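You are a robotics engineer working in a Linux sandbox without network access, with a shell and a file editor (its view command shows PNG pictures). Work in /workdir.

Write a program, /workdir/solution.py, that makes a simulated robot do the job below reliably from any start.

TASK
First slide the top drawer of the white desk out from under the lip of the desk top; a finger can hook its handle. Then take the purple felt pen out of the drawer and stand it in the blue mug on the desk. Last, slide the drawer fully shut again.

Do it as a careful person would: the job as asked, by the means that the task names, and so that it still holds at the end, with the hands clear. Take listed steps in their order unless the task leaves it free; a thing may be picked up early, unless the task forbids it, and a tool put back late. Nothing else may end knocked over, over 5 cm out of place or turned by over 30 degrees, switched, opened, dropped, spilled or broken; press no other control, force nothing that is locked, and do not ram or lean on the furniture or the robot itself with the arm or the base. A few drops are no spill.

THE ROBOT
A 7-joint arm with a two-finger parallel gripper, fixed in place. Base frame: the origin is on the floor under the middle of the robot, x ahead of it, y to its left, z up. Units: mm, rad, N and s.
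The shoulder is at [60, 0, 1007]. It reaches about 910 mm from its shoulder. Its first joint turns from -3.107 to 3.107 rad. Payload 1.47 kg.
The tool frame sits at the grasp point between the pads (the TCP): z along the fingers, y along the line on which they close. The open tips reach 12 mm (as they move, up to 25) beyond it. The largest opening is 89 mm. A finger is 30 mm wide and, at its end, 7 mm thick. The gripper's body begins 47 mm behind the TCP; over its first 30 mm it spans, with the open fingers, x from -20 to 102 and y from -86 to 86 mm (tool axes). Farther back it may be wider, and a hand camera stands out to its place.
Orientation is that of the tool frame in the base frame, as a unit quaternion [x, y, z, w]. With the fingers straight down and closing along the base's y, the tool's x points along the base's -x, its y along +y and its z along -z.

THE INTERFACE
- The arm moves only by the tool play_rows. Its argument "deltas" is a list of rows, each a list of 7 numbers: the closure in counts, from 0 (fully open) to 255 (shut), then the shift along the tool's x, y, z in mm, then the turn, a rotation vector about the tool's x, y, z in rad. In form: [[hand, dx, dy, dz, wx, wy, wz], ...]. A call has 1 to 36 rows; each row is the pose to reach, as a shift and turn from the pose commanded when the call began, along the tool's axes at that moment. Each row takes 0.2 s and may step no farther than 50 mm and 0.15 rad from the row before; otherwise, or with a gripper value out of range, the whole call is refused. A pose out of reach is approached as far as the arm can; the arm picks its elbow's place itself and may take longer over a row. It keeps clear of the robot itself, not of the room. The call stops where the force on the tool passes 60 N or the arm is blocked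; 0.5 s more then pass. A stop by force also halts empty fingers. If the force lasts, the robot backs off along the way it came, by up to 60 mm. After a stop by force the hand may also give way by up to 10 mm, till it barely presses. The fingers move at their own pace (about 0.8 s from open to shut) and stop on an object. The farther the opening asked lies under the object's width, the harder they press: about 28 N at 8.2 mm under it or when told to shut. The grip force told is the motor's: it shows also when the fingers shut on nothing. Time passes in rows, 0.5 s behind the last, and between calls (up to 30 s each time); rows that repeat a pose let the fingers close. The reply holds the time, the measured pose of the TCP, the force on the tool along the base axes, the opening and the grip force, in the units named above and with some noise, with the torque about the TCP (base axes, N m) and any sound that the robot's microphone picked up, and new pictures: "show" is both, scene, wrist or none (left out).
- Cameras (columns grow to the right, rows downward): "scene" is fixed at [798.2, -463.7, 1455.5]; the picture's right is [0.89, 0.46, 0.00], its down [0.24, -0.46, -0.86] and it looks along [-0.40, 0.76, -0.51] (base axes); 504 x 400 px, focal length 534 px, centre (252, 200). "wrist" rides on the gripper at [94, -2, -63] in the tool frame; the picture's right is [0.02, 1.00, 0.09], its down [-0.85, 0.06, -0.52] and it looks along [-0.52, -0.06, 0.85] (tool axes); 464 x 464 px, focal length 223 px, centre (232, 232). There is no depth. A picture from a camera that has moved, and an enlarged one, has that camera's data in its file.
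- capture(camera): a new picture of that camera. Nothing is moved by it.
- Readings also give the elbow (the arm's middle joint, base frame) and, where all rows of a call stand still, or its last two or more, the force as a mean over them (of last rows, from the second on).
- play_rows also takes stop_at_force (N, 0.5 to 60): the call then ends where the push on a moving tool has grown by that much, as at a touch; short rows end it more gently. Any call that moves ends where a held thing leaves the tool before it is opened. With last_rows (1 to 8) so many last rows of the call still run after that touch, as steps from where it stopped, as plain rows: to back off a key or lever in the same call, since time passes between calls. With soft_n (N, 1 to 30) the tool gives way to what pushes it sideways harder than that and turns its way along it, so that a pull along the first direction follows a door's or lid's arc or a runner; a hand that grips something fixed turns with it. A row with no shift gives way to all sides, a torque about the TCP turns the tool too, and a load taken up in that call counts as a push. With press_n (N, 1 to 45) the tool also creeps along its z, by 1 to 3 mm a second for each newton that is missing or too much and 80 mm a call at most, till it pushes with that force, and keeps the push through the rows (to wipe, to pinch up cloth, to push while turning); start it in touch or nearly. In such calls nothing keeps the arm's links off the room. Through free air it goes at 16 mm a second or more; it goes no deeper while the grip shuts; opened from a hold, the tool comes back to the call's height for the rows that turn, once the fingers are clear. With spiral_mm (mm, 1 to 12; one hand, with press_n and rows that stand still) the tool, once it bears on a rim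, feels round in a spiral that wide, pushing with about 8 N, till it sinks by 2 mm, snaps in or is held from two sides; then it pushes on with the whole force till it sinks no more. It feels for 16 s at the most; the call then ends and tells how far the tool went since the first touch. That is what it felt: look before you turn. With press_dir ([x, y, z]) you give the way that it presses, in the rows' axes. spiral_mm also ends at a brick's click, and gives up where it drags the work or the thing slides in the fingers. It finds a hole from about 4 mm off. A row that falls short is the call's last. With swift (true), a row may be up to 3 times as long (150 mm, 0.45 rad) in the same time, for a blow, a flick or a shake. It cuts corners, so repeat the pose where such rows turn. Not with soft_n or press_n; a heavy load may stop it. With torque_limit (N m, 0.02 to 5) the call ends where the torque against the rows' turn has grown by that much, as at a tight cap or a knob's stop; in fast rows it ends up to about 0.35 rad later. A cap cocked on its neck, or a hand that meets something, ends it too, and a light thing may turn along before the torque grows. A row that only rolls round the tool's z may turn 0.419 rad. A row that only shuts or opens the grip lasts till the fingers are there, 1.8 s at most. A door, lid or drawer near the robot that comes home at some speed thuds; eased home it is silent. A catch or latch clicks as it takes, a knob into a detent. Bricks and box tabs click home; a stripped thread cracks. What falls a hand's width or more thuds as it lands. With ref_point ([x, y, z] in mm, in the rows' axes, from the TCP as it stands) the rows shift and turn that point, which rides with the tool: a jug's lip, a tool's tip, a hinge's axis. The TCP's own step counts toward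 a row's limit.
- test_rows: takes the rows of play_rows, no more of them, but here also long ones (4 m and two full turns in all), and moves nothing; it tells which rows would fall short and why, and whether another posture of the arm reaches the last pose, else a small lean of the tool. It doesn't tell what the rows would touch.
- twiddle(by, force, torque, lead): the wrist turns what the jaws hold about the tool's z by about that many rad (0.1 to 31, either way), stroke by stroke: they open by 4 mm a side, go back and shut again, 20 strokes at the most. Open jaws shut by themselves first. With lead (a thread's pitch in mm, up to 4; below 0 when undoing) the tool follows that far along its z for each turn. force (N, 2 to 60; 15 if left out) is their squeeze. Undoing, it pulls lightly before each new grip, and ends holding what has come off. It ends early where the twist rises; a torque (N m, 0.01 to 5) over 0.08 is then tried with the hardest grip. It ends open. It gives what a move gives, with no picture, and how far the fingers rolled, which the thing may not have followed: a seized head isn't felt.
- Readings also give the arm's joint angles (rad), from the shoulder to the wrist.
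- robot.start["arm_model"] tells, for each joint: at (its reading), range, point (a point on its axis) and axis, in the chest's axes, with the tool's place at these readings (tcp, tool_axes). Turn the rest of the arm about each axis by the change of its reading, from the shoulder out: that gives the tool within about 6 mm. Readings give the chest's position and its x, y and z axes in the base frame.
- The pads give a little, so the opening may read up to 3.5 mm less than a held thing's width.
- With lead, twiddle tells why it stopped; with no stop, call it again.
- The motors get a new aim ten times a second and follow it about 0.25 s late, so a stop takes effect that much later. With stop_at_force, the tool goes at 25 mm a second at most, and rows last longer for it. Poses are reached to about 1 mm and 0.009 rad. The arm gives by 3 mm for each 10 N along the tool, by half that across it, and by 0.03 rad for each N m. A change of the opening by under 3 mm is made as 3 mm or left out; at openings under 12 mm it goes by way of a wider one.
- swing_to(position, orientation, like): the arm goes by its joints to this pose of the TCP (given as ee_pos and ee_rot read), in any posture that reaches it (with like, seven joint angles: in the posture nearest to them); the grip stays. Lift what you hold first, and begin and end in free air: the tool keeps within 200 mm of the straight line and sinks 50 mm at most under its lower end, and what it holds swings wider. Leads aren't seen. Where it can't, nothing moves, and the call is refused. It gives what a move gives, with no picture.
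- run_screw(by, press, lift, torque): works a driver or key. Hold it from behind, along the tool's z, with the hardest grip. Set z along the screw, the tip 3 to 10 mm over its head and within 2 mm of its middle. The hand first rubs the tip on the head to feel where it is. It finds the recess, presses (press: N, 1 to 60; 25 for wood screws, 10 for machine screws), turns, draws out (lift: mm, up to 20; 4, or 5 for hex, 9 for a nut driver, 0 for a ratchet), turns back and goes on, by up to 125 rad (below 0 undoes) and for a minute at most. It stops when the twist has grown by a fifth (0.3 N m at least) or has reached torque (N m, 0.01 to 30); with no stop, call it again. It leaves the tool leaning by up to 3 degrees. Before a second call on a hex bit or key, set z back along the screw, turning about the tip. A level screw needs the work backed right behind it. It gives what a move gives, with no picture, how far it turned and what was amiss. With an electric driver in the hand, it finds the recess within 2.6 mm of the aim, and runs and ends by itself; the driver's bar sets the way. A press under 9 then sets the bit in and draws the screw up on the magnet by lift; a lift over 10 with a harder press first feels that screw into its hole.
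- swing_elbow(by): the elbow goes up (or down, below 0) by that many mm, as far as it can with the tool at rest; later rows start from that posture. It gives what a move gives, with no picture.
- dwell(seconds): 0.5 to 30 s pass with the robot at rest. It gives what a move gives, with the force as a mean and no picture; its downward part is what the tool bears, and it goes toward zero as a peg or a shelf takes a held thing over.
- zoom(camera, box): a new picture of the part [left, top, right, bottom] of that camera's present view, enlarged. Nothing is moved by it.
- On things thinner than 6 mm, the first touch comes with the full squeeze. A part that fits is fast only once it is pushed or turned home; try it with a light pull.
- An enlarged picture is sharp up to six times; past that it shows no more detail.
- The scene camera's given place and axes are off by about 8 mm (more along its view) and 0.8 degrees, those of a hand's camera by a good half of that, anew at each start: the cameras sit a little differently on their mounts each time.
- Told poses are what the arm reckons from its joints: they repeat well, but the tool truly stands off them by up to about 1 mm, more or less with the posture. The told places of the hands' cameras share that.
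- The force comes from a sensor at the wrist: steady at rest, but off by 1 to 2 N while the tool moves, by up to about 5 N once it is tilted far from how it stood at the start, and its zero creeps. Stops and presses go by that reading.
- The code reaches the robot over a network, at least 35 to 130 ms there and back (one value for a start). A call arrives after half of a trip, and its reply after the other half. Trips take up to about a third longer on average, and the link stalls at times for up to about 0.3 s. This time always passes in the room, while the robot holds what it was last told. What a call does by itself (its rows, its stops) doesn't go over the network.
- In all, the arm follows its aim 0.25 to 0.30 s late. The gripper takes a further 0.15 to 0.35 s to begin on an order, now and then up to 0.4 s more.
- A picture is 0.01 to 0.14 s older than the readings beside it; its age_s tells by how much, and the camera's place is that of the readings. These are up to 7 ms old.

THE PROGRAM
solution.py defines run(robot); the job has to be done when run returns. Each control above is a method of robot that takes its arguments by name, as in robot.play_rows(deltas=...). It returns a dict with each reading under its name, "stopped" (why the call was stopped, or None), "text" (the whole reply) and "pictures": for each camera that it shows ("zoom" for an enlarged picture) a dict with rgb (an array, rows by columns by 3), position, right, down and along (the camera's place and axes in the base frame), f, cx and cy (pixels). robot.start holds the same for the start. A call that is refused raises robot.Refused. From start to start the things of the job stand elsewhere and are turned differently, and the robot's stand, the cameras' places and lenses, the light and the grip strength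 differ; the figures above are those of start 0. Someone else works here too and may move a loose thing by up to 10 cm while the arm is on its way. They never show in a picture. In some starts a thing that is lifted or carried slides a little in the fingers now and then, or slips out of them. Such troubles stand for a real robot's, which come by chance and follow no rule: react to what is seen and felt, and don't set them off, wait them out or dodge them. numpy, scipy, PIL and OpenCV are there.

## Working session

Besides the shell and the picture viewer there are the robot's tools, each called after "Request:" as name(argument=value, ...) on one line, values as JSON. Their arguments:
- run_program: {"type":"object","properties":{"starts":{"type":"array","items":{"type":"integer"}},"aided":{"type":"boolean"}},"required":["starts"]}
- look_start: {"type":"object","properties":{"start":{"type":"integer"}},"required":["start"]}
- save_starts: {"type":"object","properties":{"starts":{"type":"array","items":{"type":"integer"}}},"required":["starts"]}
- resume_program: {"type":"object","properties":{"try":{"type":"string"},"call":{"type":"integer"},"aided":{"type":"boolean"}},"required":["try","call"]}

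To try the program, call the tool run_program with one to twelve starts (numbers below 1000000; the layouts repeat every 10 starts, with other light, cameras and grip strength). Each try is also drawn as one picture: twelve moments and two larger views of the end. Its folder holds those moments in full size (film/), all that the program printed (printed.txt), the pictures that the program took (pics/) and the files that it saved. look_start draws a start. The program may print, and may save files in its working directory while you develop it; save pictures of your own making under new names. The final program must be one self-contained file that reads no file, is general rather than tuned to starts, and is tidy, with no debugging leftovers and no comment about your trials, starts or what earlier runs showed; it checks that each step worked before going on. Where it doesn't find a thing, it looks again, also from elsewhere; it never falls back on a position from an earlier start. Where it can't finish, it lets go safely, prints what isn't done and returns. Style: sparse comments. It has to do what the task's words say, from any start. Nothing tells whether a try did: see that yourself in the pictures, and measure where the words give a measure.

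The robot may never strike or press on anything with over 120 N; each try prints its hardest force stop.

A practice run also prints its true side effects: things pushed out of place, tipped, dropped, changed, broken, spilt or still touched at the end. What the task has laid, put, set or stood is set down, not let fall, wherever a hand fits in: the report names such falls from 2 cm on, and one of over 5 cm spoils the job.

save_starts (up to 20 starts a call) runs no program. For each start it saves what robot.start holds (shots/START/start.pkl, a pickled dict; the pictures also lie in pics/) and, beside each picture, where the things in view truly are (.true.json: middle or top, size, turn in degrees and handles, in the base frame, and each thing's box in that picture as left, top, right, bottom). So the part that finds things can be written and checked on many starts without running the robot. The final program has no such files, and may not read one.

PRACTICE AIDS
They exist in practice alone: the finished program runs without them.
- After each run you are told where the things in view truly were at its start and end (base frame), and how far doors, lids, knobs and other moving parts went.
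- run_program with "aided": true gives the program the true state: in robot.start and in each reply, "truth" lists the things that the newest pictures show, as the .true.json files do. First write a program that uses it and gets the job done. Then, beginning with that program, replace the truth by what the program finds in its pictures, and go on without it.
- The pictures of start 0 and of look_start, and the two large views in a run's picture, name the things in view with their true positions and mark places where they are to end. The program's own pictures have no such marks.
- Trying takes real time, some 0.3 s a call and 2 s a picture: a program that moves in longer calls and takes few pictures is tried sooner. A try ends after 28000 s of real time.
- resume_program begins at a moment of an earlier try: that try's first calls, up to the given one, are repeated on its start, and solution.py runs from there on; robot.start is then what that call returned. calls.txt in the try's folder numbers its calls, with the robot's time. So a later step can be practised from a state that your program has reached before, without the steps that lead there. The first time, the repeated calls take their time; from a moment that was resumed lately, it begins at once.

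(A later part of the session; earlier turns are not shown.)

View /workdir/dev/v.png

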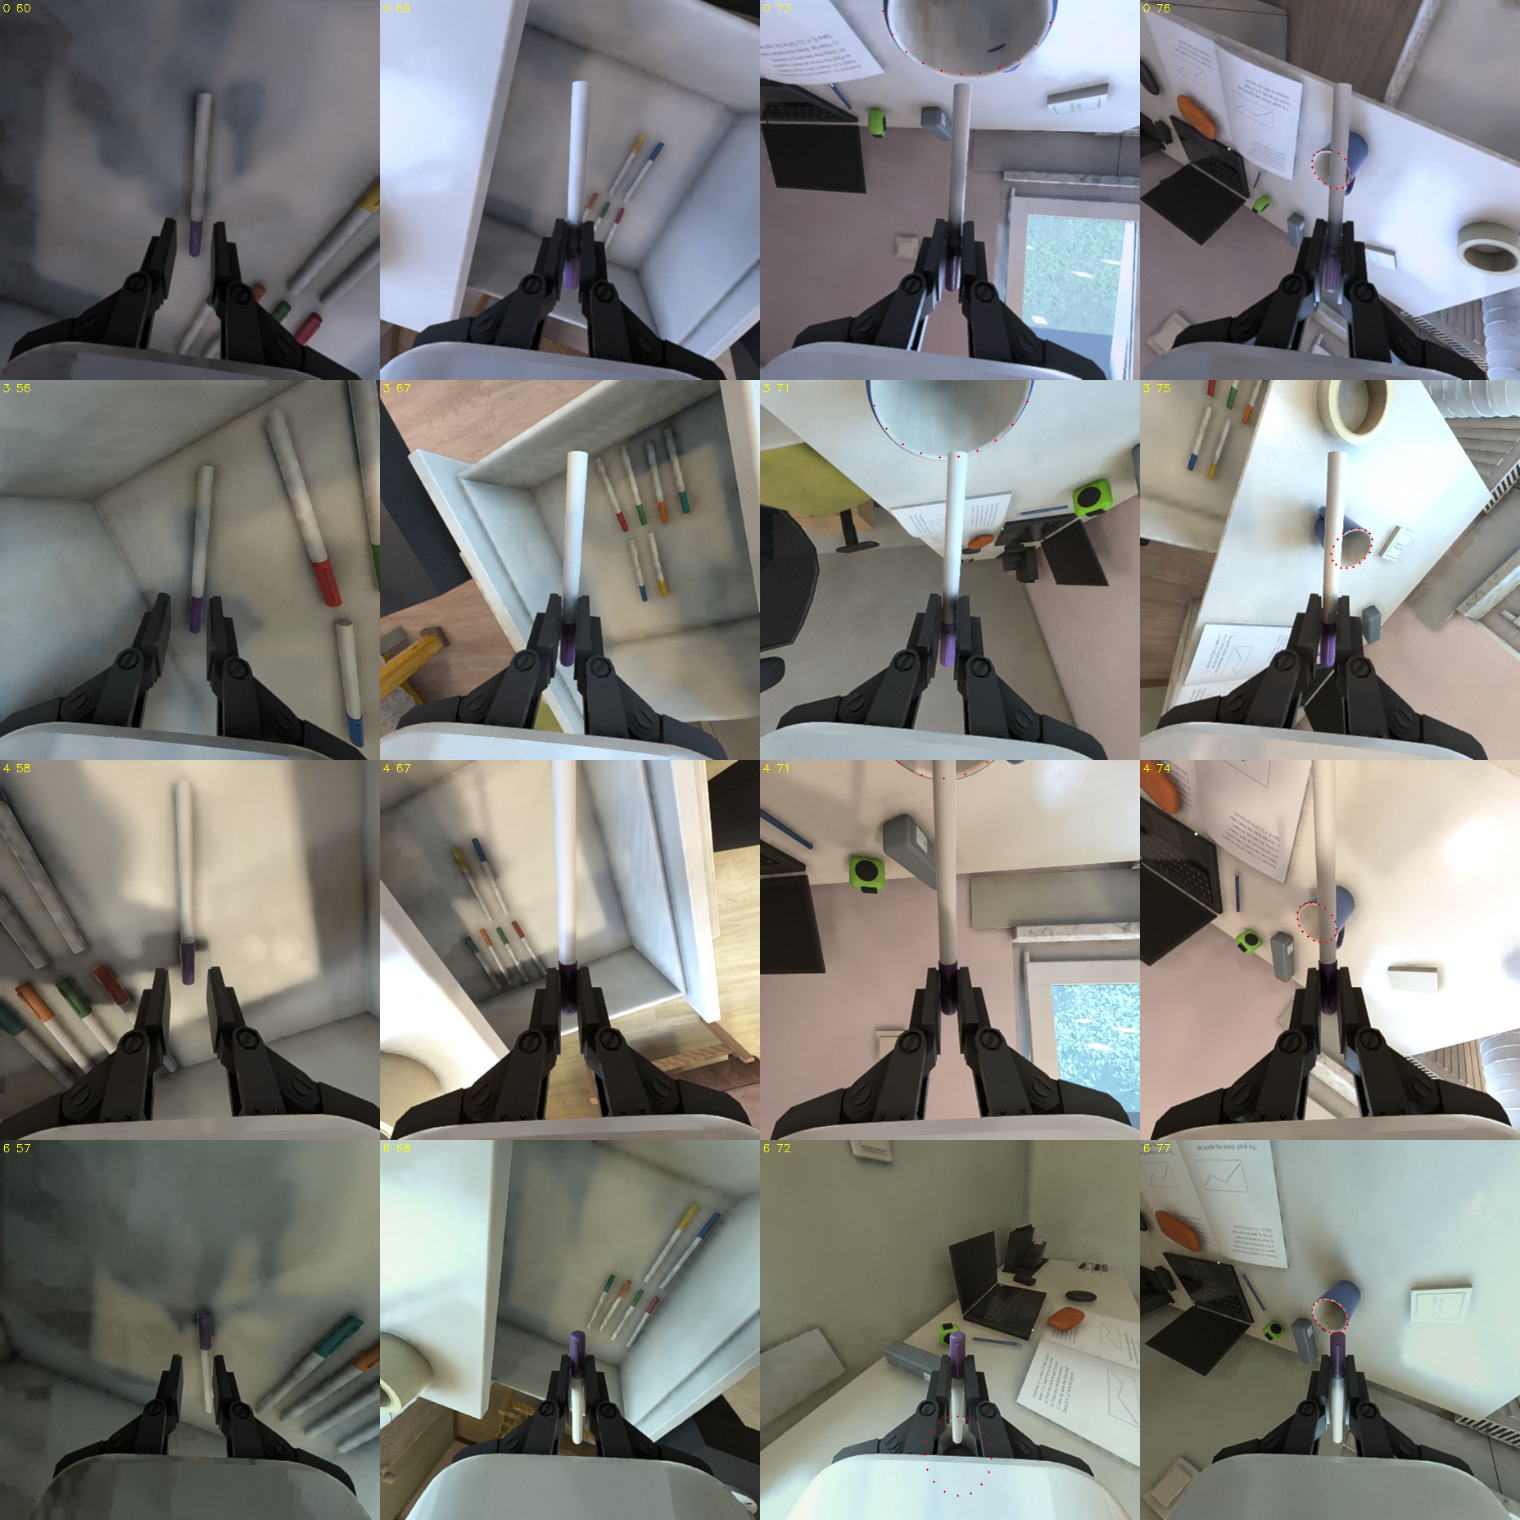

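```bash
cd /workdir && cat build.sh && wc -l src/*.py dev/*.py && cat src/a_base.py src/b_arm.py
```

```text
#!/bin/bash
# dev build keeps the log lines; final build strips them
cd /workdir
python - "$1" <<'P'
import glob,sys,re
s='\n\n'.join(open(f).read() for f in sorted(glob.glob('src/*.py')))
if sys.argv[1]=='final': s=''.join(l for l in s.splitlines(True) if not re.match(r'\s*log\(',l))
else: s+=open('dev/z_log.py').read()+(open(sys.argv[1]).read() if sys.argv[1] else '')
compile(s,'solution.py','exec'); open('solution.py','w').write(s)
P
   81 src/a_base.py
  289 src/b_arm.py
  131 src/c_view.py
  232 src/d_desk.py
  156 src/e_things.py
  176 src/f_plan.py
  284 src/g_job.py
   28 dev/e1.py
   67 dev/e2.py
   21 dev/mont.py
   10 dev/sheet.py
   10 dev/t_cal.py
   12 dev/t_desk.py
   27 dev/t_dims.py
   45 dev/t_fing.py
   13 dev/t_g.py
   22 dev/t_lens.py
   25 dev/t_plan.py
   20 dev/t_res.py
   19 dev/t_things.py
   22 dev/t_tilt.py
   15 dev/t_view.py
   72 dev/util.py
   73 dev/xlib.py
   38 dev/z_log.py
 1888 total
"""Open the desk's top drawer, stand the purple felt pen in the blue mug, shut the drawer."""
import itertools
from types import SimpleNamespace

import cv2
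import numpy as np
from scipy import ndimage
from scipy.optimize import least_squares, minimize
from scipy.spatial.transform import Rotation

EX, EY, EZ = np.eye(3)

# The desk's shape in its own frame: x to the right of the drawer's middle,
# y inward from the shut drawer's face, z up from the desk top.
TOP_LEFT, TOP_RIGHT, TOP_FRONT, TOP_BACK, TOP_THICK = -227.0, 1200.0, -3.0, 615.5, 20.5
FRONT_HALF, FRONT_THICK, FRONT_TOP, FRONT_BOTTOM = 225.0, 16.0, -28.0, -261.0
BOX_HALF, BOX_TOP, BOX_FLOOR, BOX_FRONT, BOX_BACK = 188.0, -60.0, -236.0, 27.0, 460.0
HANDLE_HALF, HANDLE_OUT, HANDLE_TOP, HANDLE_BOTTOM = 125.0, 18.3, -39.7, -63.7
DRAWER_TRAVEL = 365.0
CLUTTER_HEIGHT = 55.0
FLOOR_LAMP = ((-393, 352, -760), 135, 1200)
KEEP_OUT = [((540, 280, 0), (TOP_RIGHT, TOP_BACK, 280)),     # laptop
            ((250, -1000, -800), (1000, -250, -70)),         # chair
            ((400, -1200, -800), (1100, -620, 400)),         # its back
            ((-2000, TOP_BACK, -800), (2000, 2000, 2000))]   # wall

MUG_RADIUS, MUG_HEIGHT, MUG_FLOOR, MUG_HANDLE_REACH = 39.0, 95.0, 8.0, 78.0
PEN_LENGTH, PEN_RADIUS, CAP_LENGTH = 136.0, 5.5, 38.0

MAX_GAP = 88.8
FINGER_HALF = 15.0
THINNEST_HOLD = 4.0
ROBOT_STAND = ((-140, -130, 0), (160, 220, 740))
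ROBOT_MAST = ((-100, 170, 0), 30, 2000)


class Failed(Exception):
    """A step that could not be done."""


class Missed(Failed):
    """A step that is worth another go after a new look."""


def unit(v):
    v = np.asarray(v, float)
    return v / np.linalg.norm(v, axis=-1, keepdims=True)


def turn(axis, degrees):
    return Rotation.from_rotvec(unit(axis) * np.radians(degrees)).as_matrix()


def frame(z, x):
    z = unit(z)
    x = unit(x - np.dot(x, z) * z)
    return np.column_stack([x, np.cross(z, x), z])


def heading(degrees):
    return turn(EZ, degrees) @ EX


def tip_reach(gap):
    """How far the fingertips stand beyond the TCP."""
    return float(np.interp(gap, [0, 20, 40, 60, 75, MAX_GAP], [24.6, 24.6, 23.3, 20.4, 16.9, 12.4]))


class Desk:
    def __init__(self, origin, yaw, opening=0.0):
        self.origin = np.array(origin, float)
        self.yaw = float(yaw)
        self.opening = float(opening)
        self.axes = turn(EZ, yaw)
        self.right, self.inward = self.axes[:, 0], self.axes[:, 1]

    def world(self, points):
        return np.asarray(points, float) @ self.axes.T + self.origin

    def local(self, points):
        return (np.asarray(points, float) - self.origin) @ self.axes
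# ---------------------------------------------------------------- arm and room

class Arm:
    """Kinematics for whole batches of postures."""

    def __init__(self, start):
        model = start["arm_model"]
        chest, axes = np.array(start["chest position"]), np.array(start["chest axes"]).T
        self.at = np.array(model["at"])
        self.low, self.high = np.array(model["range"]).T
        self.points = np.array(model["point"]) @ axes.T + chest
        self.axes = unit(np.array(model["axis"]) @ axes.T)
        self.tcp = axes @ model["tcp"] + chest
        self.tool = Rotation.from_matrix(axes @ np.array(model["tool_axes"]).T).as_matrix()
        self.skew = [np.cross(np.eye(3), axis) for axis in self.axes]
        self.shoulder = self.points[0]

    def forward(self, q):
        """TCP, tool axes, joint points and joint axes."""
        rot, shift = np.tile(np.eye(3), (len(q), 1, 1)), np.zeros((len(q), 3))
        points, axes = [], []
        for point, axis, skew, angle in zip(self.points, self.axes, self.skew, (q - self.at).T):
            points.append(rot @ point + shift)
            axes.append(rot @ axis)
            angle = angle[:, None, None]
            rot = rot @ (np.eye(3) + np.sin(angle) * skew + (1 - np.cos(angle)) * (skew @ skew))
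            shift = points[-1] - rot @ point
        return rot @ self.tcp + shift, rot @ self.tool, np.stack(points, 1), np.stack(axes, 1)

    def follow(self, pos, rot, q, rounds=8, upright=0):
        """Postures near q for these poses, and each one's room to the joint limits (-1: no posture)."""
        q = np.array(q, float)
        for step in range(rounds + 1):
            tcp, tool, points, axes = self.forward(q)
            twist = Rotation.from_matrix(rot @ tool.transpose(0, 2, 1)).as_rotvec()
            miss = np.hstack([(pos - tcp) / 300, twist])
            if step == rounds:
                break
            jac = np.concatenate([np.cross(axes, tcp[:, None] - points) / 300, axes], 2)
            normal = jac @ jac.transpose(0, 2, 1) + 3e-4 * np.eye(7)
            pull = jac @ miss[:, :, None]
            if step < upright:
                normal[:, 2, 2] += 0.05
                pull[:, 2, 0] -= 0.05 * q[:, 2]
            change = np.linalg.solve(normal, pull)[:, :, 0]
            q += change / np.maximum(1, abs(change).max(1, keepdims=True) / 0.4)
            if step < upright:
                q[:, 6] = (q[:, 6] + np.pi) % (2 * np.pi) - np.pi
                q[:, 3] = np.clip(q[:, 3], 0.5, self.high[3])
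        room = np.minimum(q - self.low, self.high - q).min(1)
        room = np.minimum(room, q[:, 3] - 0.5)
        return q, np.where(np.linalg.norm(miss, axis=1) < 4e-3, room, -1.0)

    def solve(self, pos, rot):
        """Elbow-up postures for these poses."""
        seed = np.tile([0, 0.3, 0, 1.7, 0, 1.1, 0.0], (len(pos), 1))
        seed[:, 0] = np.arctan2(pos[:, 1] - self.shoulder[1], pos[:, 0] - self.shoulder[0])
        rest = self.forward(seed)[1].transpose(0, 2, 1) @ rot
        seed[:, 6] = np.arctan2(rest[:, 1, 0] - rest[:, 0, 1], rest[:, 0, 0] + rest[:, 1, 1])
        return self.follow(pos, rot, seed, rounds=26, upright=22)

    def balls(self, q, gap):
        """Centres and radii of balls that cover the hand and wrist, and the rest of the arm."""
        tcp, tool, points, axes = self.forward(q)
        shape = hand_shape(gap)
        hand = tcp[:, None] + shape[:, :3] @ tool.transpose(0, 2, 1)
        elbow, wrist, along, side = points[:, 3], points[:, 5], axes[:, 4], -axes[:, 5]
        near = [wrist, wrist + 42 * side, (wrist + tcp - 247 * tool[:, :, 2]) / 2, wrist - 55 * along + 42 * side]
        far = [wrist - 115 * along + 25 * side, wrist - 180 * along, wrist - 250 * along,
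               elbow, elbow - 70 * axes[:, 3], (points[:, 1] + points[:, 2]) / 2]
        return ((np.concatenate([hand, np.stack(near, 1)], 1), np.r_[shape[:, 3], 48, 48, 46, 44]),
                (np.stack(far, 1), np.array([50, 50, 62, 62, 62, 70.0])))

    def own_distance(self, points):
        """Distance to the arm's own column and shoulder."""
        column = post_distance(points, self.shoulder * [1, 1, 0], 65, self.shoulder[2])
        return np.minimum(column, np.linalg.norm(points - self.shoulder, axis=-1) - 115)


def hand_shape(gap):
    """Balls (x, y, z, radius) in the tool frame; the fingertips are left out."""
    balls = [(98, 0, -74, 24), (65, 0, -102, 12), (-40, 0, -90, 23), (-40, 0, -114, 23)]
    balls += [(0, 0, z, 41) for z in (-130, -160, -190, -220, -255)]
    for side in (-1, 1):
        balls += [(0, side * 30, -64, 27), (0, side * 24, -92, 33), (0, side * 16, -125, 37),
                  (0, side * (gap / 2 + 31), -62 - gap / 8, 13),
                  (0, side * (gap / 2 + 8), tip_reach(gap) - 55, 15)]
    return np.array(balls, float)


def box_distance(points, low, high):
    out = np.maximum(np.array(low) - points, points - np.array(high))
    return np.linalg.norm(np.maximum(out, 0), axis=-1) + np.minimum(out.max(-1), 0)


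def post_distance(points, foot, radius, height):
    side = np.linalg.norm(points[..., :2] - foot[:2], axis=-1) - radius
    above = abs(points[..., 2] - foot[2] - height / 2) - height / 2
    return np.hypot(np.maximum(side, 0), np.maximum(above, 0)) + np.minimum(np.maximum(side, above), 0)


def stand_distance(points):
    return box_distance(points, *ROBOT_STAND)


class Room:
    """What the arm, and the pen that it may hold, have to keep clear of."""

    def __init__(self, arm):
        self.arm = arm
        self.desk = None
        self.mug = None
        self.clutter = CLUTTER_HEIGHT

    def distance(self, points, opening=None, floors=True):
        if self.desk is None:
            return points[..., 2] - 880
        p = self.desk.local(points)
        face = -(self.desk.opening if opening is None else opening)
        boxes = [((TOP_LEFT, TOP_FRONT, -TOP_THICK), (TOP_RIGHT, TOP_BACK, 0)),
                 ((-FRONT_HALF, face, FRONT_BOTTOM), (FRONT_HALF, face + FRONT_THICK, FRONT_TOP)),
                 ((-BOX_HALF, face, FRONT_BOTTOM), (BOX_HALF, face + BOX_FRONT, BOX_TOP)),
                 ((-HANDLE_HALF, face - HANDLE_OUT, HANDLE_BOTTOM), (HANDLE_HALF, face, HANDLE_TOP)),
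                 ((-BOX_HALF - 16, face, FRONT_BOTTOM), (-BOX_HALF, 0, BOX_TOP)),
                 ((BOX_HALF, face, FRONT_BOTTOM), (BOX_HALF + 16, 0, BOX_TOP)),
                 ((TOP_LEFT, 0, -800), (-BOX_HALF, TOP_BACK, 0)),
                 ((BOX_HALF, 0, -800), (TOP_RIGHT, TOP_BACK, 0)),
                 *KEEP_OUT]
        if floors:
            boxes += [((-BOX_HALF, face, FRONT_BOTTOM), (BOX_HALF, TOP_BACK, BOX_FLOOR + 2 * PEN_RADIUS)),
                      ((TOP_LEFT + 15, 15, -5), (TOP_RIGHT, TOP_BACK, self.clutter))]
        found = [box_distance(p, low, high) for low, high in boxes]
        found += [post_distance(p, *FLOOR_LAMP), post_distance(points, *ROBOT_MAST), stand_distance(points)]
        if self.mug is not None:
            found.append(post_distance(points, self.mug, MUG_RADIUS, MUG_HEIGHT))
            if floors:
                found.append(post_distance(points, self.mug, MUG_HANDLE_REACH, MUG_HEIGHT - 8))
        return np.min(found, 0)

    def clearance(self, q, gap, opening=None):
        (hand, hand_radii), (links, link_radii) = self.arm.balls(q, gap)
        points, radii = np.concatenate([hand, links], 1), np.r_[hand_radii, link_radii]
        own = self.arm.own_distance(hand) - hand_radii
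        return np.minimum((self.distance(points, opening) - radii).min(1), own.min(1))

    def trace(self, path, rot, gap, openings=None, first=0):
        """Along straight paths: first and last postures, least joint room, least clearance from a point on."""
        start, room = self.arm.solve(path[0], rot)
        q, clear = start, np.inf
        for i, pos in enumerate(path):
            last, (q, left) = q, self.arm.follow(pos, rot, q, rounds=5)
            room = np.where(abs(q - last).max(1) < 0.7, np.minimum(room, left), -1.0)
            if i >= first:
                clear = np.minimum(clear, self.clearance(q, gap, None if openings is None else openings[i]))
        return start, q, room, clear

    def overhang(self, points):
        """How far points are from having the desk or the drawer under them."""
        p = self.desk.local(points)[..., :2]
        return np.maximum(0, np.minimum(box_distance(p, (TOP_LEFT + 60, 40), (TOP_RIGHT, TOP_BACK)),
                                        box_distance(p, (-140, 70 - self.desk.opening), (140, 100))))


class Router:
    """Finds a way through free air between two postures. `extra` are balls that ride with the tool."""

    def __init__(self, room, gap, extra, carrying):
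        self.room, self.arm = room, room.arm
        self.gap, self.extra, self.carrying = gap, extra, carrying
        self.known = {}

    def stops_near(self, q):
        pos, rot = self.arm.forward(q[None])[:2]
        outward = unit((pos[0] - self.arm.shoulder) * [1, 1, 0])
        shifts = np.array([up * EZ + out * outward for up in (0, 70, 150, 260) for out in (0, -90, 90, 180)])[1:]
        stops, room = self.arm.follow(pos + shifts, rot, np.tile(q, (len(shifts), 1)), rounds=12)
        return [q, *stops[room > 0.03], np.array([q[0], -0.3, 0, 1.9, 0, 1.55, q[6]])]

    def cost(self, a, b):
        cost = abs(b - a).max() + 0.5 * np.linalg.norm((b - a)[:4]) + 0.2 * (a is not b)
        if self.carrying:
            cost += self.room.overhang(self.arm.forward(np.linspace(a, b, 9))[0]).max() / 40
        return cost

    def clearances(self, a, b):
        key = (a.tobytes(), b.tobytes())
            q = np.linspace(a, b, 2 + int(max(abs(b - a).max() / 0.08, abs(b - a)[:4].max() / 0.03)))
            tcp, tool = self.arm.forward(q)[:2]
            points = tcp[:, None] + self.extra[:, :3] @ tool.transpose(0, 2, 1)
            free = np.minimum(self.room.distance(points), self.arm.own_distance(points)) - self.extra[:, 3]
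            self.known[key] = q, np.minimum(self.room.clearance(q, self.gap), free.min(1))

    def route(self, start, goal):
        def passes(a, b, margin):
            q, clear = self.clearances(a, b)
            near_ends = [self.clearances(end, end)[1][0] - 2 + 2.5 * margin * abs(q - end).max(1)
                         for end in (start, goal)]
            return (clear >= np.minimum(margin, np.minimum(*near_ends))).all()

        pairs = sorted(itertools.product(self.stops_near(start), self.stops_near(goal)),
                       key=lambda pair: self.cost(start, pair[0]) + self.cost(*pair) + self.cost(pair[1], goal))
        for margin, (a, b) in itertools.product((30, 15, 5), pairs):
            if passes(start, a, margin) and passes(b, goal, margin) and passes(a, b, margin):
                return [stop for stop in (a, b) if stop is not start and stop is not goal] + [goal]
        raise Failed("there is no clear way for the arm")


class Hand:
    """Moves the tool and keeps track of the commanded pose."""

    def __init__(self, robot, room):
        self.robot, self.room, self.arm = robot, room, room.arm
        self.closure = 0
        self.held = None
        self.note(robot.start)
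        self.aim, self.aim_rot = self.pos, self.rot

    def note(self, reply):
        self.pos = np.array(reply["ee_pos"], float)
        self.rot = Rotation.from_quat(reply["ee_rot"]).as_matrix()
        self.q = np.array(reply["joint angles"], float)
        self.force = np.array(reply["ft_force"], float)
        self.gap = float(reply["finger_gap"])
        return reply

    def line(self, pos, rot=None, step=25.0, touch=None):
        """Move in a straight line; tells whether the move was stopped on the way."""
        pos, rot = np.asarray(pos, float), self.aim_rot if rot is None else rot
        options = {} if touch is None else {"stop_at_force": touch}
        while True:
            way = pos - self.aim
            twist = Rotation.from_matrix(self.aim_rot.T @ rot).as_rotvec()
            count = max(1, int(np.ceil(max(np.linalg.norm(way) / step, np.linalg.norm(twist) / 0.1))))
            shares = np.arange(1, min(count, 36) + 1) / count
            rows = [[self.closure, *(share * np.r_[way @ self.aim_rot, twist]).tolist()] for share in shares]
            reply = self.note(self.robot.play_rows(deltas=rows, **options))
            if "out of reach" in reply["text"]:
                self.aim, self.aim_rot = self.pos, self.rot
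                raise Failed("a pose is out of the arm's reach")
            share = shares[-1]
            if reply["stopped"]:
                share = (self.pos - self.aim) @ way / max(way @ way, 1.0)
            self.aim = self.aim + share * way
            self.aim_rot = self.aim_rot @ Rotation.from_rotvec(np.clip(share, 0, 1) * twist).as_matrix()
            self.check_hold()
            if reply["stopped"] or count <= 36:
                return bool(reply["stopped"])

    def check_hold(self):
        if self.held is not None and self.gap < THINNEST_HOLD:
            self.held = None
            raise Missed("the pen slipped out of the fingers")

    def shift(self, way, **options):
        return self.line(self.aim + way, **options)

    def rest(self, rows=2):
        self.note(self.robot.play_rows(deltas=[[self.closure, 0, 0, 0, 0, 0, 0]] * rows))

    def grip(self, gap):
        closure = int(round(np.clip(255 * (1 - gap / MAX_GAP), 0, 255)))
        if closure != self.closure:
            self.closure = closure
            self.rest(3)

    def swing(self, q, depth=2):
        pos, rot = (value[0] for value in self.arm.forward(q[None])[:2])
        try:
            reply = self.note(self.robot.swing_to(
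                position=pos.tolist(), orientation=Rotation.from_matrix(rot).as_quat().tolist(), like=q.tolist()))
        except self.robot.Refused as refusal:
            if depth == 0:
                raise Failed(f"the arm can't swing there: {refusal}") from None
            self.swing((self.q + q) / 2, depth - 1)
            self.swing(q, depth - 1)
            return
        self.aim, self.aim_rot = (self.pos, self.rot) if reply["stopped"] else (pos, rot)
        self.check_hold()
        if reply["stopped"]:
            raise Failed(reply["stopped"])

    def travel(self, q):
        extra = [(0, side * (self.gap / 2 + 5), tip_reach(self.gap) - 10, 18) for side in (-1, 1)]
        if self.held is not None:
            extra += [(*point, 10) for point in self.held.points(8)]
        for posture in Router(self.room, self.gap, np.array(extra), self.held is not None).route(self.q, q):
            self.swing(posture)
```

```bash
cd /workdir && cat src/c_view.py src/d_desk.py
```

```text
# ---------------------------------------------------------------- pictures

class View:
    """A picture with its camera.

    `mount` is the correction that all wrist pictures share: the camera's shift and turn on its
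    bracket, and the whole hand's tilt against its told pose.
    """

    def __init__(self, picture, hand=None, mount=None):
        self.rgb = np.ascontiguousarray(picture["rgb"], np.uint8)
        self.f, self.centre = float(picture["f"]), np.array([picture["cx"], picture["cy"]]) - 0.5
        self.told_pos = np.array(picture["position"], float)
        self.told_axes = np.column_stack([picture["right"], picture["down"], picture["along"]])
        self.mount = np.zeros(9) if mount is None else mount
        self.shade = np.log(self.rgb.astype(np.float32).mean(2) + 12)
        self.free = np.ones(self.shade.shape, np.uint8)
        self.tcp, self.tool = self.told_pos, self.told_axes
        if hand is not None:
            self.tcp, self.tool = hand.pos, hand.rot
            self.mask_hand(hand.gap)

    @property
    def tilt(self):
        return cv2.Rodrigues(self.mount[6:])[0]

    @property
    def pos(self):
        return self.tcp + self.tilt @ (self.told_pos + self.told_axes @ self.mount[:3] - self.tcp)

    @property
    def axes(self):
        return self.tilt @ self.told_axes @ cv2.Rodrigues(self.mount[3:6])[0]

    def on_tool(self, points):
        return self.tcp + points @ (self.tilt @ self.tool).T

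    def project(self, points):
        p = (points - self.pos) @ self.axes
        depth = p[..., 2:]
        return np.where(depth > 1, self.centre + self.f * p[..., :2] / np.maximum(depth, 1), -1e4)

    def rays(self, pixels):
        p = (np.asarray(pixels, float) - self.centre) / self.f
        return unit(np.concatenate([p, np.ones_like(p[..., :1])], -1)) @ self.axes.T

    def on_level(self, pixels, z):
        rays = self.rays(pixels)
        return self.pos + rays * (z - self.pos[2]) / np.minimum(rays[..., 2:], -1e-3)

    def mask_hand(self, gap, margin=7):
        inner, tip = gap / 2, tip_reach(gap)
        parts = [((-15, 15), (inner, inner + 15), (tip - 45, tip)),
                 ((-15, 17), (inner, inner + 22), (tip - 60, tip - 38)),
                 ((-15, 17), (inner * 0.7, inner + 48), (-70, -48)),
                 ((-24, 24), (0, 52), (-70, -47))]
        for part, side in itertools.product(parts, (-1, 1)):
            corners = np.array(list(itertools.product(*[(a - margin, b + margin) for a, b in part])))
            pixels = self.project(self.on_tool(corners * [1, side, 1]))
            pixels = np.clip(pixels[pixels[:, 0] > -1e4], -9000, 9000).astype(np.int32)
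            cv2.fillConvexPoly(self.free, cv2.convexHull(pixels), 0)

    def shows(self, pixels):
        return sample(self.free, pixels, cv2.BORDER_CONSTANT) > 0


def sample(image, pixels, border=cv2.BORDER_REPLICATE):
    """The image's values at an array of pixel places."""
    flat = np.clip(pixels.reshape(-1, 2), -1e4, 1e4).astype(np.float32)
    padded = np.resize(flat, (-(-len(flat) // 512), 512, 2))
    values = cv2.remap(image, padded, None, cv2.INTER_LINEAR, borderMode=border)
    return values.reshape(-1, *image.shape[2:])[:len(flat)].reshape(pixels.shape[:-1] + image.shape[2:])


class Eyes:
    def __init__(self, robot, hand):
        self.robot, self.hand = robot, hand
        self.mount = np.zeros(9)
        self.first = self.wrist()
        self.offset = (self.first.told_pos - hand.pos) @ hand.rot

    def wrist(self):
        return View(self.robot.capture(camera="wrist")["pictures"]["wrist"], self.hand, self.mount)

    def scene(self):
        return View(self.robot.capture(camera="scene")["pictures"]["scene"])

    def settled(self):
        self.hand.rest(1)
        return self.wrist()

    def enlarged(self, view, centre, radius):
        """The wrist camera's present view, enlarged to a ball round this point."""
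        size = np.array(view.shade.shape[::-1])
        half = np.clip(view.f * radius / ((centre - view.pos) @ view.axes[:, 2]), 40, size.min() / 2)
        middle = np.clip(view.project(centre), half, size - half)
        box = np.r_[middle - half, middle + half].astype(int).tolist()
        return View(self.robot.zoom(camera="wrist", box=box)["pictures"]["zoom"], self.hand, self.mount)

    def look(self, target, eye):
        """Picture the target from near the given place; None where the arm can't get there."""
        hand, arm = self.hand, self.hand.arm
        homeward = unit((arm.shoulder - eye) * [1, 1, 0])
        shifts = [np.zeros(3), 50 * EZ, 140 * homeward, 220 * homeward]
        shifts += [70 * heading(angle) for angle in range(0, 360, 60)]
        pos, rot, cost = [], [], []
        for shift, roll in itertools.product(shifts, range(0, 360, 30)):
            axes = frame(target - eye - shift, heading(roll + 1)) @ turn(EY, 22)
            pos.append(eye + shift - axes @ self.offset)
            rot.append(axes)
            cost.append(np.linalg.norm(shift) / 35 + 4 * (1 + axes[2, 2]))
        q, room = arm.solve(np.array(pos), np.array(rot))
        cost = np.array(cost) + 0.5 * abs(q - hand.q).max(1)
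        cost[(room < 0.2) | (hand.room.clearance(q, hand.gap) < 35)] = np.inf
        if not np.isfinite(cost.min()):
            return None
        hand.travel(q[np.argmin(cost)])
        return self.settled()

    def look_round(self, swing):
        """Four pictures from high up, after swinging the arm by so many degrees; the wrist turns in between."""
        hand, arm = self.hand, self.hand.arm
        out = (hand.aim - arm.shoulder) * [1, 1, 0]
        high = arm.shoulder + out * min(1, 450 / np.linalg.norm(out)) + 225 * EZ
        hand.line(high, frame(-EZ, hand.aim_rot[:, 0]), step=35)
        base = np.clip(hand.q[0] + np.radians(swing), -2, 2)
        views = []
        for angle in np.array([2.35, 0.8, -0.8, -2.35]) * (1 if hand.q[6] > 0 else -1):
            hand.swing(np.r_[base if swing else hand.q[0], hand.q[1:6], angle])
            views.append(self.settled())
        return views
# ---------------------------------------------------------------- finding the desk

USUAL_DESK_HEIGHT = 760.0

# Straight edges of the desk: from, to, the side that is brighter (None: either), rides on the drawer.
DESK_EDGES = [
    ((TOP_LEFT, 10, 0), (TOP_LEFT, TOP_BACK - 10, 0), EX, False),
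    ((TOP_LEFT + 10, TOP_FRONT, 0), (900, TOP_FRONT, 0), EY, False),
    ((-200, TOP_FRONT, -TOP_THICK), (200, TOP_FRONT, -TOP_THICK), EZ, False),
    ((240, TOP_FRONT, -TOP_THICK), (720, TOP_FRONT, -TOP_THICK), EZ, False),
    ((TOP_LEFT + 10, TOP_BACK, 0), (260, TOP_BACK, 0), -EY, False),
    ((-FRONT_HALF, 0, -280), (-FRONT_HALF, 0, -690), None, False),
    ((FRONT_HALF, 0, -280), (FRONT_HALF, 0, -690), None, False),
    ((-FRONT_HALF, 0, -35), (-FRONT_HALF, 0, FRONT_BOTTOM + 10), None, True),
    ((FRONT_HALF, 0, -35), (FRONT_HALF, 0, FRONT_BOTTOM + 10), None, True),
    ((-180, FRONT_THICK, FRONT_TOP), (180, FRONT_THICK, FRONT_TOP), -EY, True),
    ((-200, 0, FRONT_TOP), (200, 0, FRONT_TOP), None, True),
    ((-200, 0, FRONT_BOTTOM), (200, 0, FRONT_BOTTOM), None, True),
    ((-120, -HANDLE_OUT, -62.9), (120, -HANDLE_OUT, -62.9), None, True),
    ((-120, -HANDLE_OUT, -43.5), (120, -HANDLE_OUT, -43.5), EY, True),
]


def desk_corners(views, count=5, cell=6.0, cells=480):
    """Desk poses at which the pictures, laid flat at desk height, show a bright corner."""
    middle = (cells - 1) / 2
    x, y = (np.mgrid[:cells, :cells][::-1] - middle) * cell
    level = np.dstack([x, y, np.full_like(x, USUAL_DESK_HEIGHT)])
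    slope, seen = np.zeros((cells, cells, 2), np.float32), np.full((cells, cells, 1), 0.7, np.float32)
    for view in views:
        pixels = view.project(level)
        flat = cv2.GaussianBlur(sample(view.shade, pixels), (0, 0), 1.0)
        step = np.dstack(np.gradient(flat)[::-1])
        valid = cv2.erode(view.shows(pixels).astype(np.uint8), np.ones((5, 5)))[..., None]
        slope += valid * step / (np.linalg.norm(step, axis=2, keepdims=True) + 0.05)
        seen += valid
    slope = cv2.GaussianBlur(slope / seen, (0, 0), 1.0)

    def run_mean(image, first, last, axis):
        mean = ndimage.uniform_filter1d(image, int((last - first) / cell), axis, mode="constant")
        return np.roll(mean, -int((first + last) / 2 / cell), axis)

    in_reach = (np.hypot(x - TOP_LEFT, y) < 1000) & (y > -100)
    found = []
    for yaw in np.arange(-180, 180, 1.5):
        axes = turn(EZ, yaw)[:2, :2]
        turned = cv2.warpAffine(slope, np.c_[axes, middle - axes @ [middle, middle]], (cells, cells),
                                flags=cv2.INTER_LINEAR | cv2.WARP_INVERSE_MAP)
        rightward, inward = cv2.split(cv2.transform(turned, axes.T))
        side = run_mean(rightward, 0, 600, 0) + 0.5 * run_mean(rightward, 0, 150, 0)
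        front = run_mean(inward, 0, 900, 1) + 0.5 * run_mean(inward, 0, 150, 1)
        score = in_reach * np.maximum(side, 0) * np.maximum(front, 0)
        for _ in range(2):
            best = np.unravel_index(np.argmax(score), score.shape)
            origin = turn(EZ, yaw) @ (level[best] - [TOP_LEFT, TOP_FRONT, 0])
            found.append((score[best], Desk(origin, yaw)))
            cv2.circle(score, (int(best[1]), int(best[0])), 4, 0, -1)
    desks = []
    for _, desk in sorted(found, key=lambda item: -item[0]):
        if all(np.linalg.norm(desk.origin - other.origin) > 30 or abs(desk.yaw - other.yaw) > 8 for other in desks):
            desks.append(desk)
        if len(desks) == count:
            break
    return desks


def hidden(points, eye, low, high):
    """Whether a box stands between these points and the eye."""
    way = eye - points + 1e-9
    near, far = (np.array(low) + 0.7 - points) / way, (np.array(high) - 0.7 - points) / way
    return np.maximum(np.minimum(near, far).max(-1), 0) < np.minimum(np.maximum(near, far).min(-1), 1)


class DeskEdges:
    """The desk's edges, cut into short pieces that are looked for in pictures."""

    def __init__(self):
        pieces = []
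        for start, end, bright, rides in DESK_EDGES:
            count = int(round(np.linalg.norm(np.subtract(end, start)) / 60))
            for points in np.linspace(start, end, count * 16).reshape(count, 16, 3):
                pieces.append((points, np.zeros(3) if bright is None else bright, rides))
        self.points, self.bright, self.rides = (np.array(column) for column in zip(*pieces))

    def placed(self, desk):
        return self.points - desk.opening * self.rides[:, None, None] * EY

    def profiles(self, desk, view, reach):
        """For the pieces in view: their numbers, pixel places across each, and the edge strength there."""
        local, eye, face = self.placed(desk), desk.local(view.pos), -desk.opening
        world = desk.world(local)
        pixels = view.project(world)
        shown = view.shows(pixels).all(1) & ~hidden(world[:, 8], view.pos, (-145, -135, 685), (165, 225, 742))
        for box in (((TOP_LEFT, TOP_FRONT, -TOP_THICK), (TOP_RIGHT, TOP_BACK, 0)),
                    ((-FRONT_HALF, 0, -750), (FRONT_HALF, TOP_BACK, FRONT_BOTTOM)),
                    ((-FRONT_HALF, face, FRONT_BOTTOM), (FRONT_HALF, face + FRONT_THICK, FRONT_TOP))):
            shown &= ~hidden(local[:, ::5], eye, *box).any(1)
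        facing = unit(eye - local[:, 8])[:, 1] < -0.2
        shown &= facing | (local[:, 8, 2] > -1) | (self.rides & (local[:, :, 2].min(1) > -50))
        shown &= np.linalg.norm(pixels[:, -1] - pixels[:, 0], axis=1) > 5
        index = np.flatnonzero(shown)
        offsets = np.arange(-reach - 0.5, reach + 0.6, 0.25)
        if not len(index):
            return index, np.zeros((0, len(offsets) - 4, 2)), np.zeros((0, len(offsets) - 4))
        pixels = pixels[index]
        across = unit(pixels[:, -1] - pixels[:, 0])[:, ::-1] * [1, -1]
        sign = np.sign(((view.project(desk.world(local[index, 8] + self.bright[index])) - pixels[:, 8])
                        * across).sum(1)) * self.bright[index].any(1)
        places = pixels[:, None] + offsets[:, None, None] * across[:, None, None]
        colour = sample(view.rgb.astype(np.float32), places).mean(2)
        step = (colour[:, 4:] - colour[:, :-4]) / (colour.mean(1, keepdims=True) + 12)
        strength = np.where(sign[:, None] == 0, np.sqrt((step ** 2).mean(2)), sign[:, None] * step.mean(2))
        return index, places.mean(2)[:, 2:-2], strength

    def measure(self, desk, view, reach):
        """The pieces found, the rays to them in the camera's axes, and how many were in view."""
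        index, places, strength = self.profiles(desk, view, reach)
        peaks = np.zeros_like(strength)
        inner = strength[:, 1:-1]
        peaks[:, 1:-1] = inner * (inner >= strength[:, :-2]) * (inner >= strength[:, 2:]) * (inner > 0.02)
        best = (peaks * np.exp(-np.linspace(-1, 1, peaks.shape[1]) ** 2)).argmax(1)
        rows = np.flatnonzero(peaks.max(1, initial=0) > 0)
        return index[rows], view.rays(places[rows, best[rows]]) @ view.axes, len(index)

    def opening(self, desk, views, low, high):
        """The opening, within these bounds, at which the drawer's edges show best."""
        def evidence(opening):
            total = 0.0
            for view in views:
                index, _, strength = self.profiles(Desk(desk.origin, desk.yaw, opening), view, 0.5)
                strength = np.maximum(strength[self.rides[index]].max(1, initial=0), 0)
                total += (strength / (strength + 0.06) - 0.15).sum()
            return total

        rough = max(np.arange(low, high + 1, 2.0), key=evidence)
        return max(np.clip(rough + np.arange(-1.5, 2, 0.5), low, high), key=evidence)


def matched_features(views):
    """For pairs of pictures, the rays (in camera axes) to features that both show."""
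    sift, matcher = cv2.SIFT_create(1200, contrastThreshold=0.02), cv2.BFMatcher()
    contrast = cv2.createCLAHE(2.0, (4, 4))
    features, pairs = [], []
    for view in views:
        grey = contrast.apply(cv2.cvtColor(view.rgb, cv2.COLOR_RGB2GRAY))
        keys, marks = sift.detectAndCompute(grey, view.free)
        if len(keys) > 10:
            features.append((view, view.rays(np.array([key.pt for key in keys]) - 0.25) @ view.axes, marks))
    for (a, rays_a, marks_a), (b, rays_b, marks_b) in itertools.combinations(features, 2):
        good = [m for m, n in matcher.knnMatch(marks_a, marks_b, k=2) if m.distance < 0.75 * n.distance]
        if good and np.linalg.norm(a.pos - b.pos) > 50:
            pairs.append((a, rays_a[[m.queryIdx for m in good]], b, rays_b[[m.trainIdx for m in good]]))
    return pairs


def feature_misses(pairs):
    misses = [np.zeros(0)]
    for a, rays_a, b, rays_b in pairs:
        base, one, two = unit(b.pos - a.pos), rays_a @ a.axes.T, rays_b @ b.axes.T
        misses.append(a.f * (np.cross(one, two) @ base) / np.sqrt(2.001 - (one @ base) ** 2 - (two @ base) ** 2))
    return np.concatenate(misses)


class FingerOutline:
    """The open fingers stay put while the room passes by, so their outline tells how the camera sits."""

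    EDGES = [((-10, 44.8, 11.9), (10, 44.8, 11.9), 5), ((-14.7, 44.3, -17), (-14.7, 44.3, 6), 6),
             ((15, 46.1, 10.5), (15, 49.1, 10.5), 2), ((15.4, 51.1, 4), (15.4, 51.1, 8), 2)]

    def __init__(self, views):
        self.view = views[0]
        points = np.concatenate([np.linspace(*edge) for edge in self.EDGES])
        self.points = np.r_[points, points * [1, -1, 1]]
        grey = np.percentile([view.rgb.mean(2) for view in views], 85, axis=0)
        grey = (16 * np.sqrt(grey)).astype(np.uint8)
        limit = cv2.threshold(grey[self.view.free == 0], 0, 1, cv2.THRESH_OTSU)[0]
        dark = cv2.resize(grey, None, fx=3, fy=3) <= limit
        distance = ndimage.distance_transform_edt(~dark) - ndimage.distance_transform_edt(dark)
        self.distance = cv2.GaussianBlur(distance / 3, (0, 0), 2)[1::3, 1::3]

    def misses(self):
        pixels = self.view.project(self.view.on_tool(self.points))
        return ndimage.map_coordinates(self.distance, pixels.T[::-1], order=1, mode="nearest")


def bounded(misses, limit):
    return misses / np.sqrt(1 + (misses / limit) ** 2)


def fit_desk(desk, views, fingers, reaches, pairs=(), drawer=False):
    """Fit the desk's pose and, in place, the wrist camera's mount. Also gives the share of edges that fit."""
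    edges, mount = DeskEdges(), views[0].mount
    usual = np.array([4, 4, 6, 0.006, 0.006, 0.006, 0.003, 0.003, 0.003])
    for reach in reaches:
        found = [(view, *edges.measure(desk, view, reach)) for view in views]
        kept = abs(feature_misses(pairs)) < 1.5 * reach

        def edge_misses(trial):
            world, misses = trial.world(edges.placed(trial)[:, [0, -1]]), []
            for view, index, rays, _ in found:
                normal = unit(np.cross(*(world[index] - view.pos).transpose(1, 0, 2)))
                misses.append(view.f * (normal * (rays @ view.axes.T)).sum(1)[drawer | ~edges.rides[index]])
            return np.concatenate(misses)

        def residuals(x):
            mount[:] = x[5:] * usual
            misses = np.r_[edge_misses(Desk(x[:3], x[3], x[4])), 0.6 * feature_misses(pairs)[kept]]
            return np.r_[bounded(misses, reach / 3) / 0.5, bounded(fingers.misses(), reach ** 2 / 2) / 0.3,
                         x[5:], (x[:5] - first[:5]) / 20]

        first = np.r_[desk.origin, desk.yaw, desk.opening, mount / usual]
        x = least_squares(residuals, first, method="lm", max_nfev=180).x
        desk, mount[:] = Desk(x[:3], x[3], x[4]), x[5:] * usual
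    in_view = sum((drawer | ~edges.rides[edges.profiles(desk, view, 0.5)[0]]).sum() for view in views)
    return desk, (abs(edge_misses(desk)) < 0.7).sum() / (in_view + 15)


def rough_desk(views, scene):
    """The best desk pose in pictures taken without knowing where it stands."""
    fits, mount, fingers = [], views[0].mount, FingerOutline(views)
    for desk in desk_corners([*views, scene]):
        mount[:] = 0
        fits.append((*fit_desk(desk, views, fingers, (7, 4, 2)), mount.copy()))
    desk, share, mount[:] = max(fits, key=lambda fit: fit[1])
    return desk, share


def exact_desk(desk, views, near):
    pairs, fingers = matched_features(views), FingerOutline(views)
    desk, _ = fit_desk(desk, views, fingers, (5, 3), pairs)
    desk.opening = DeskEdges().opening(desk, near, 0, 200)
    return fit_desk(desk, views, fingers, (2, 1.5), pairs, drawer=True)
```

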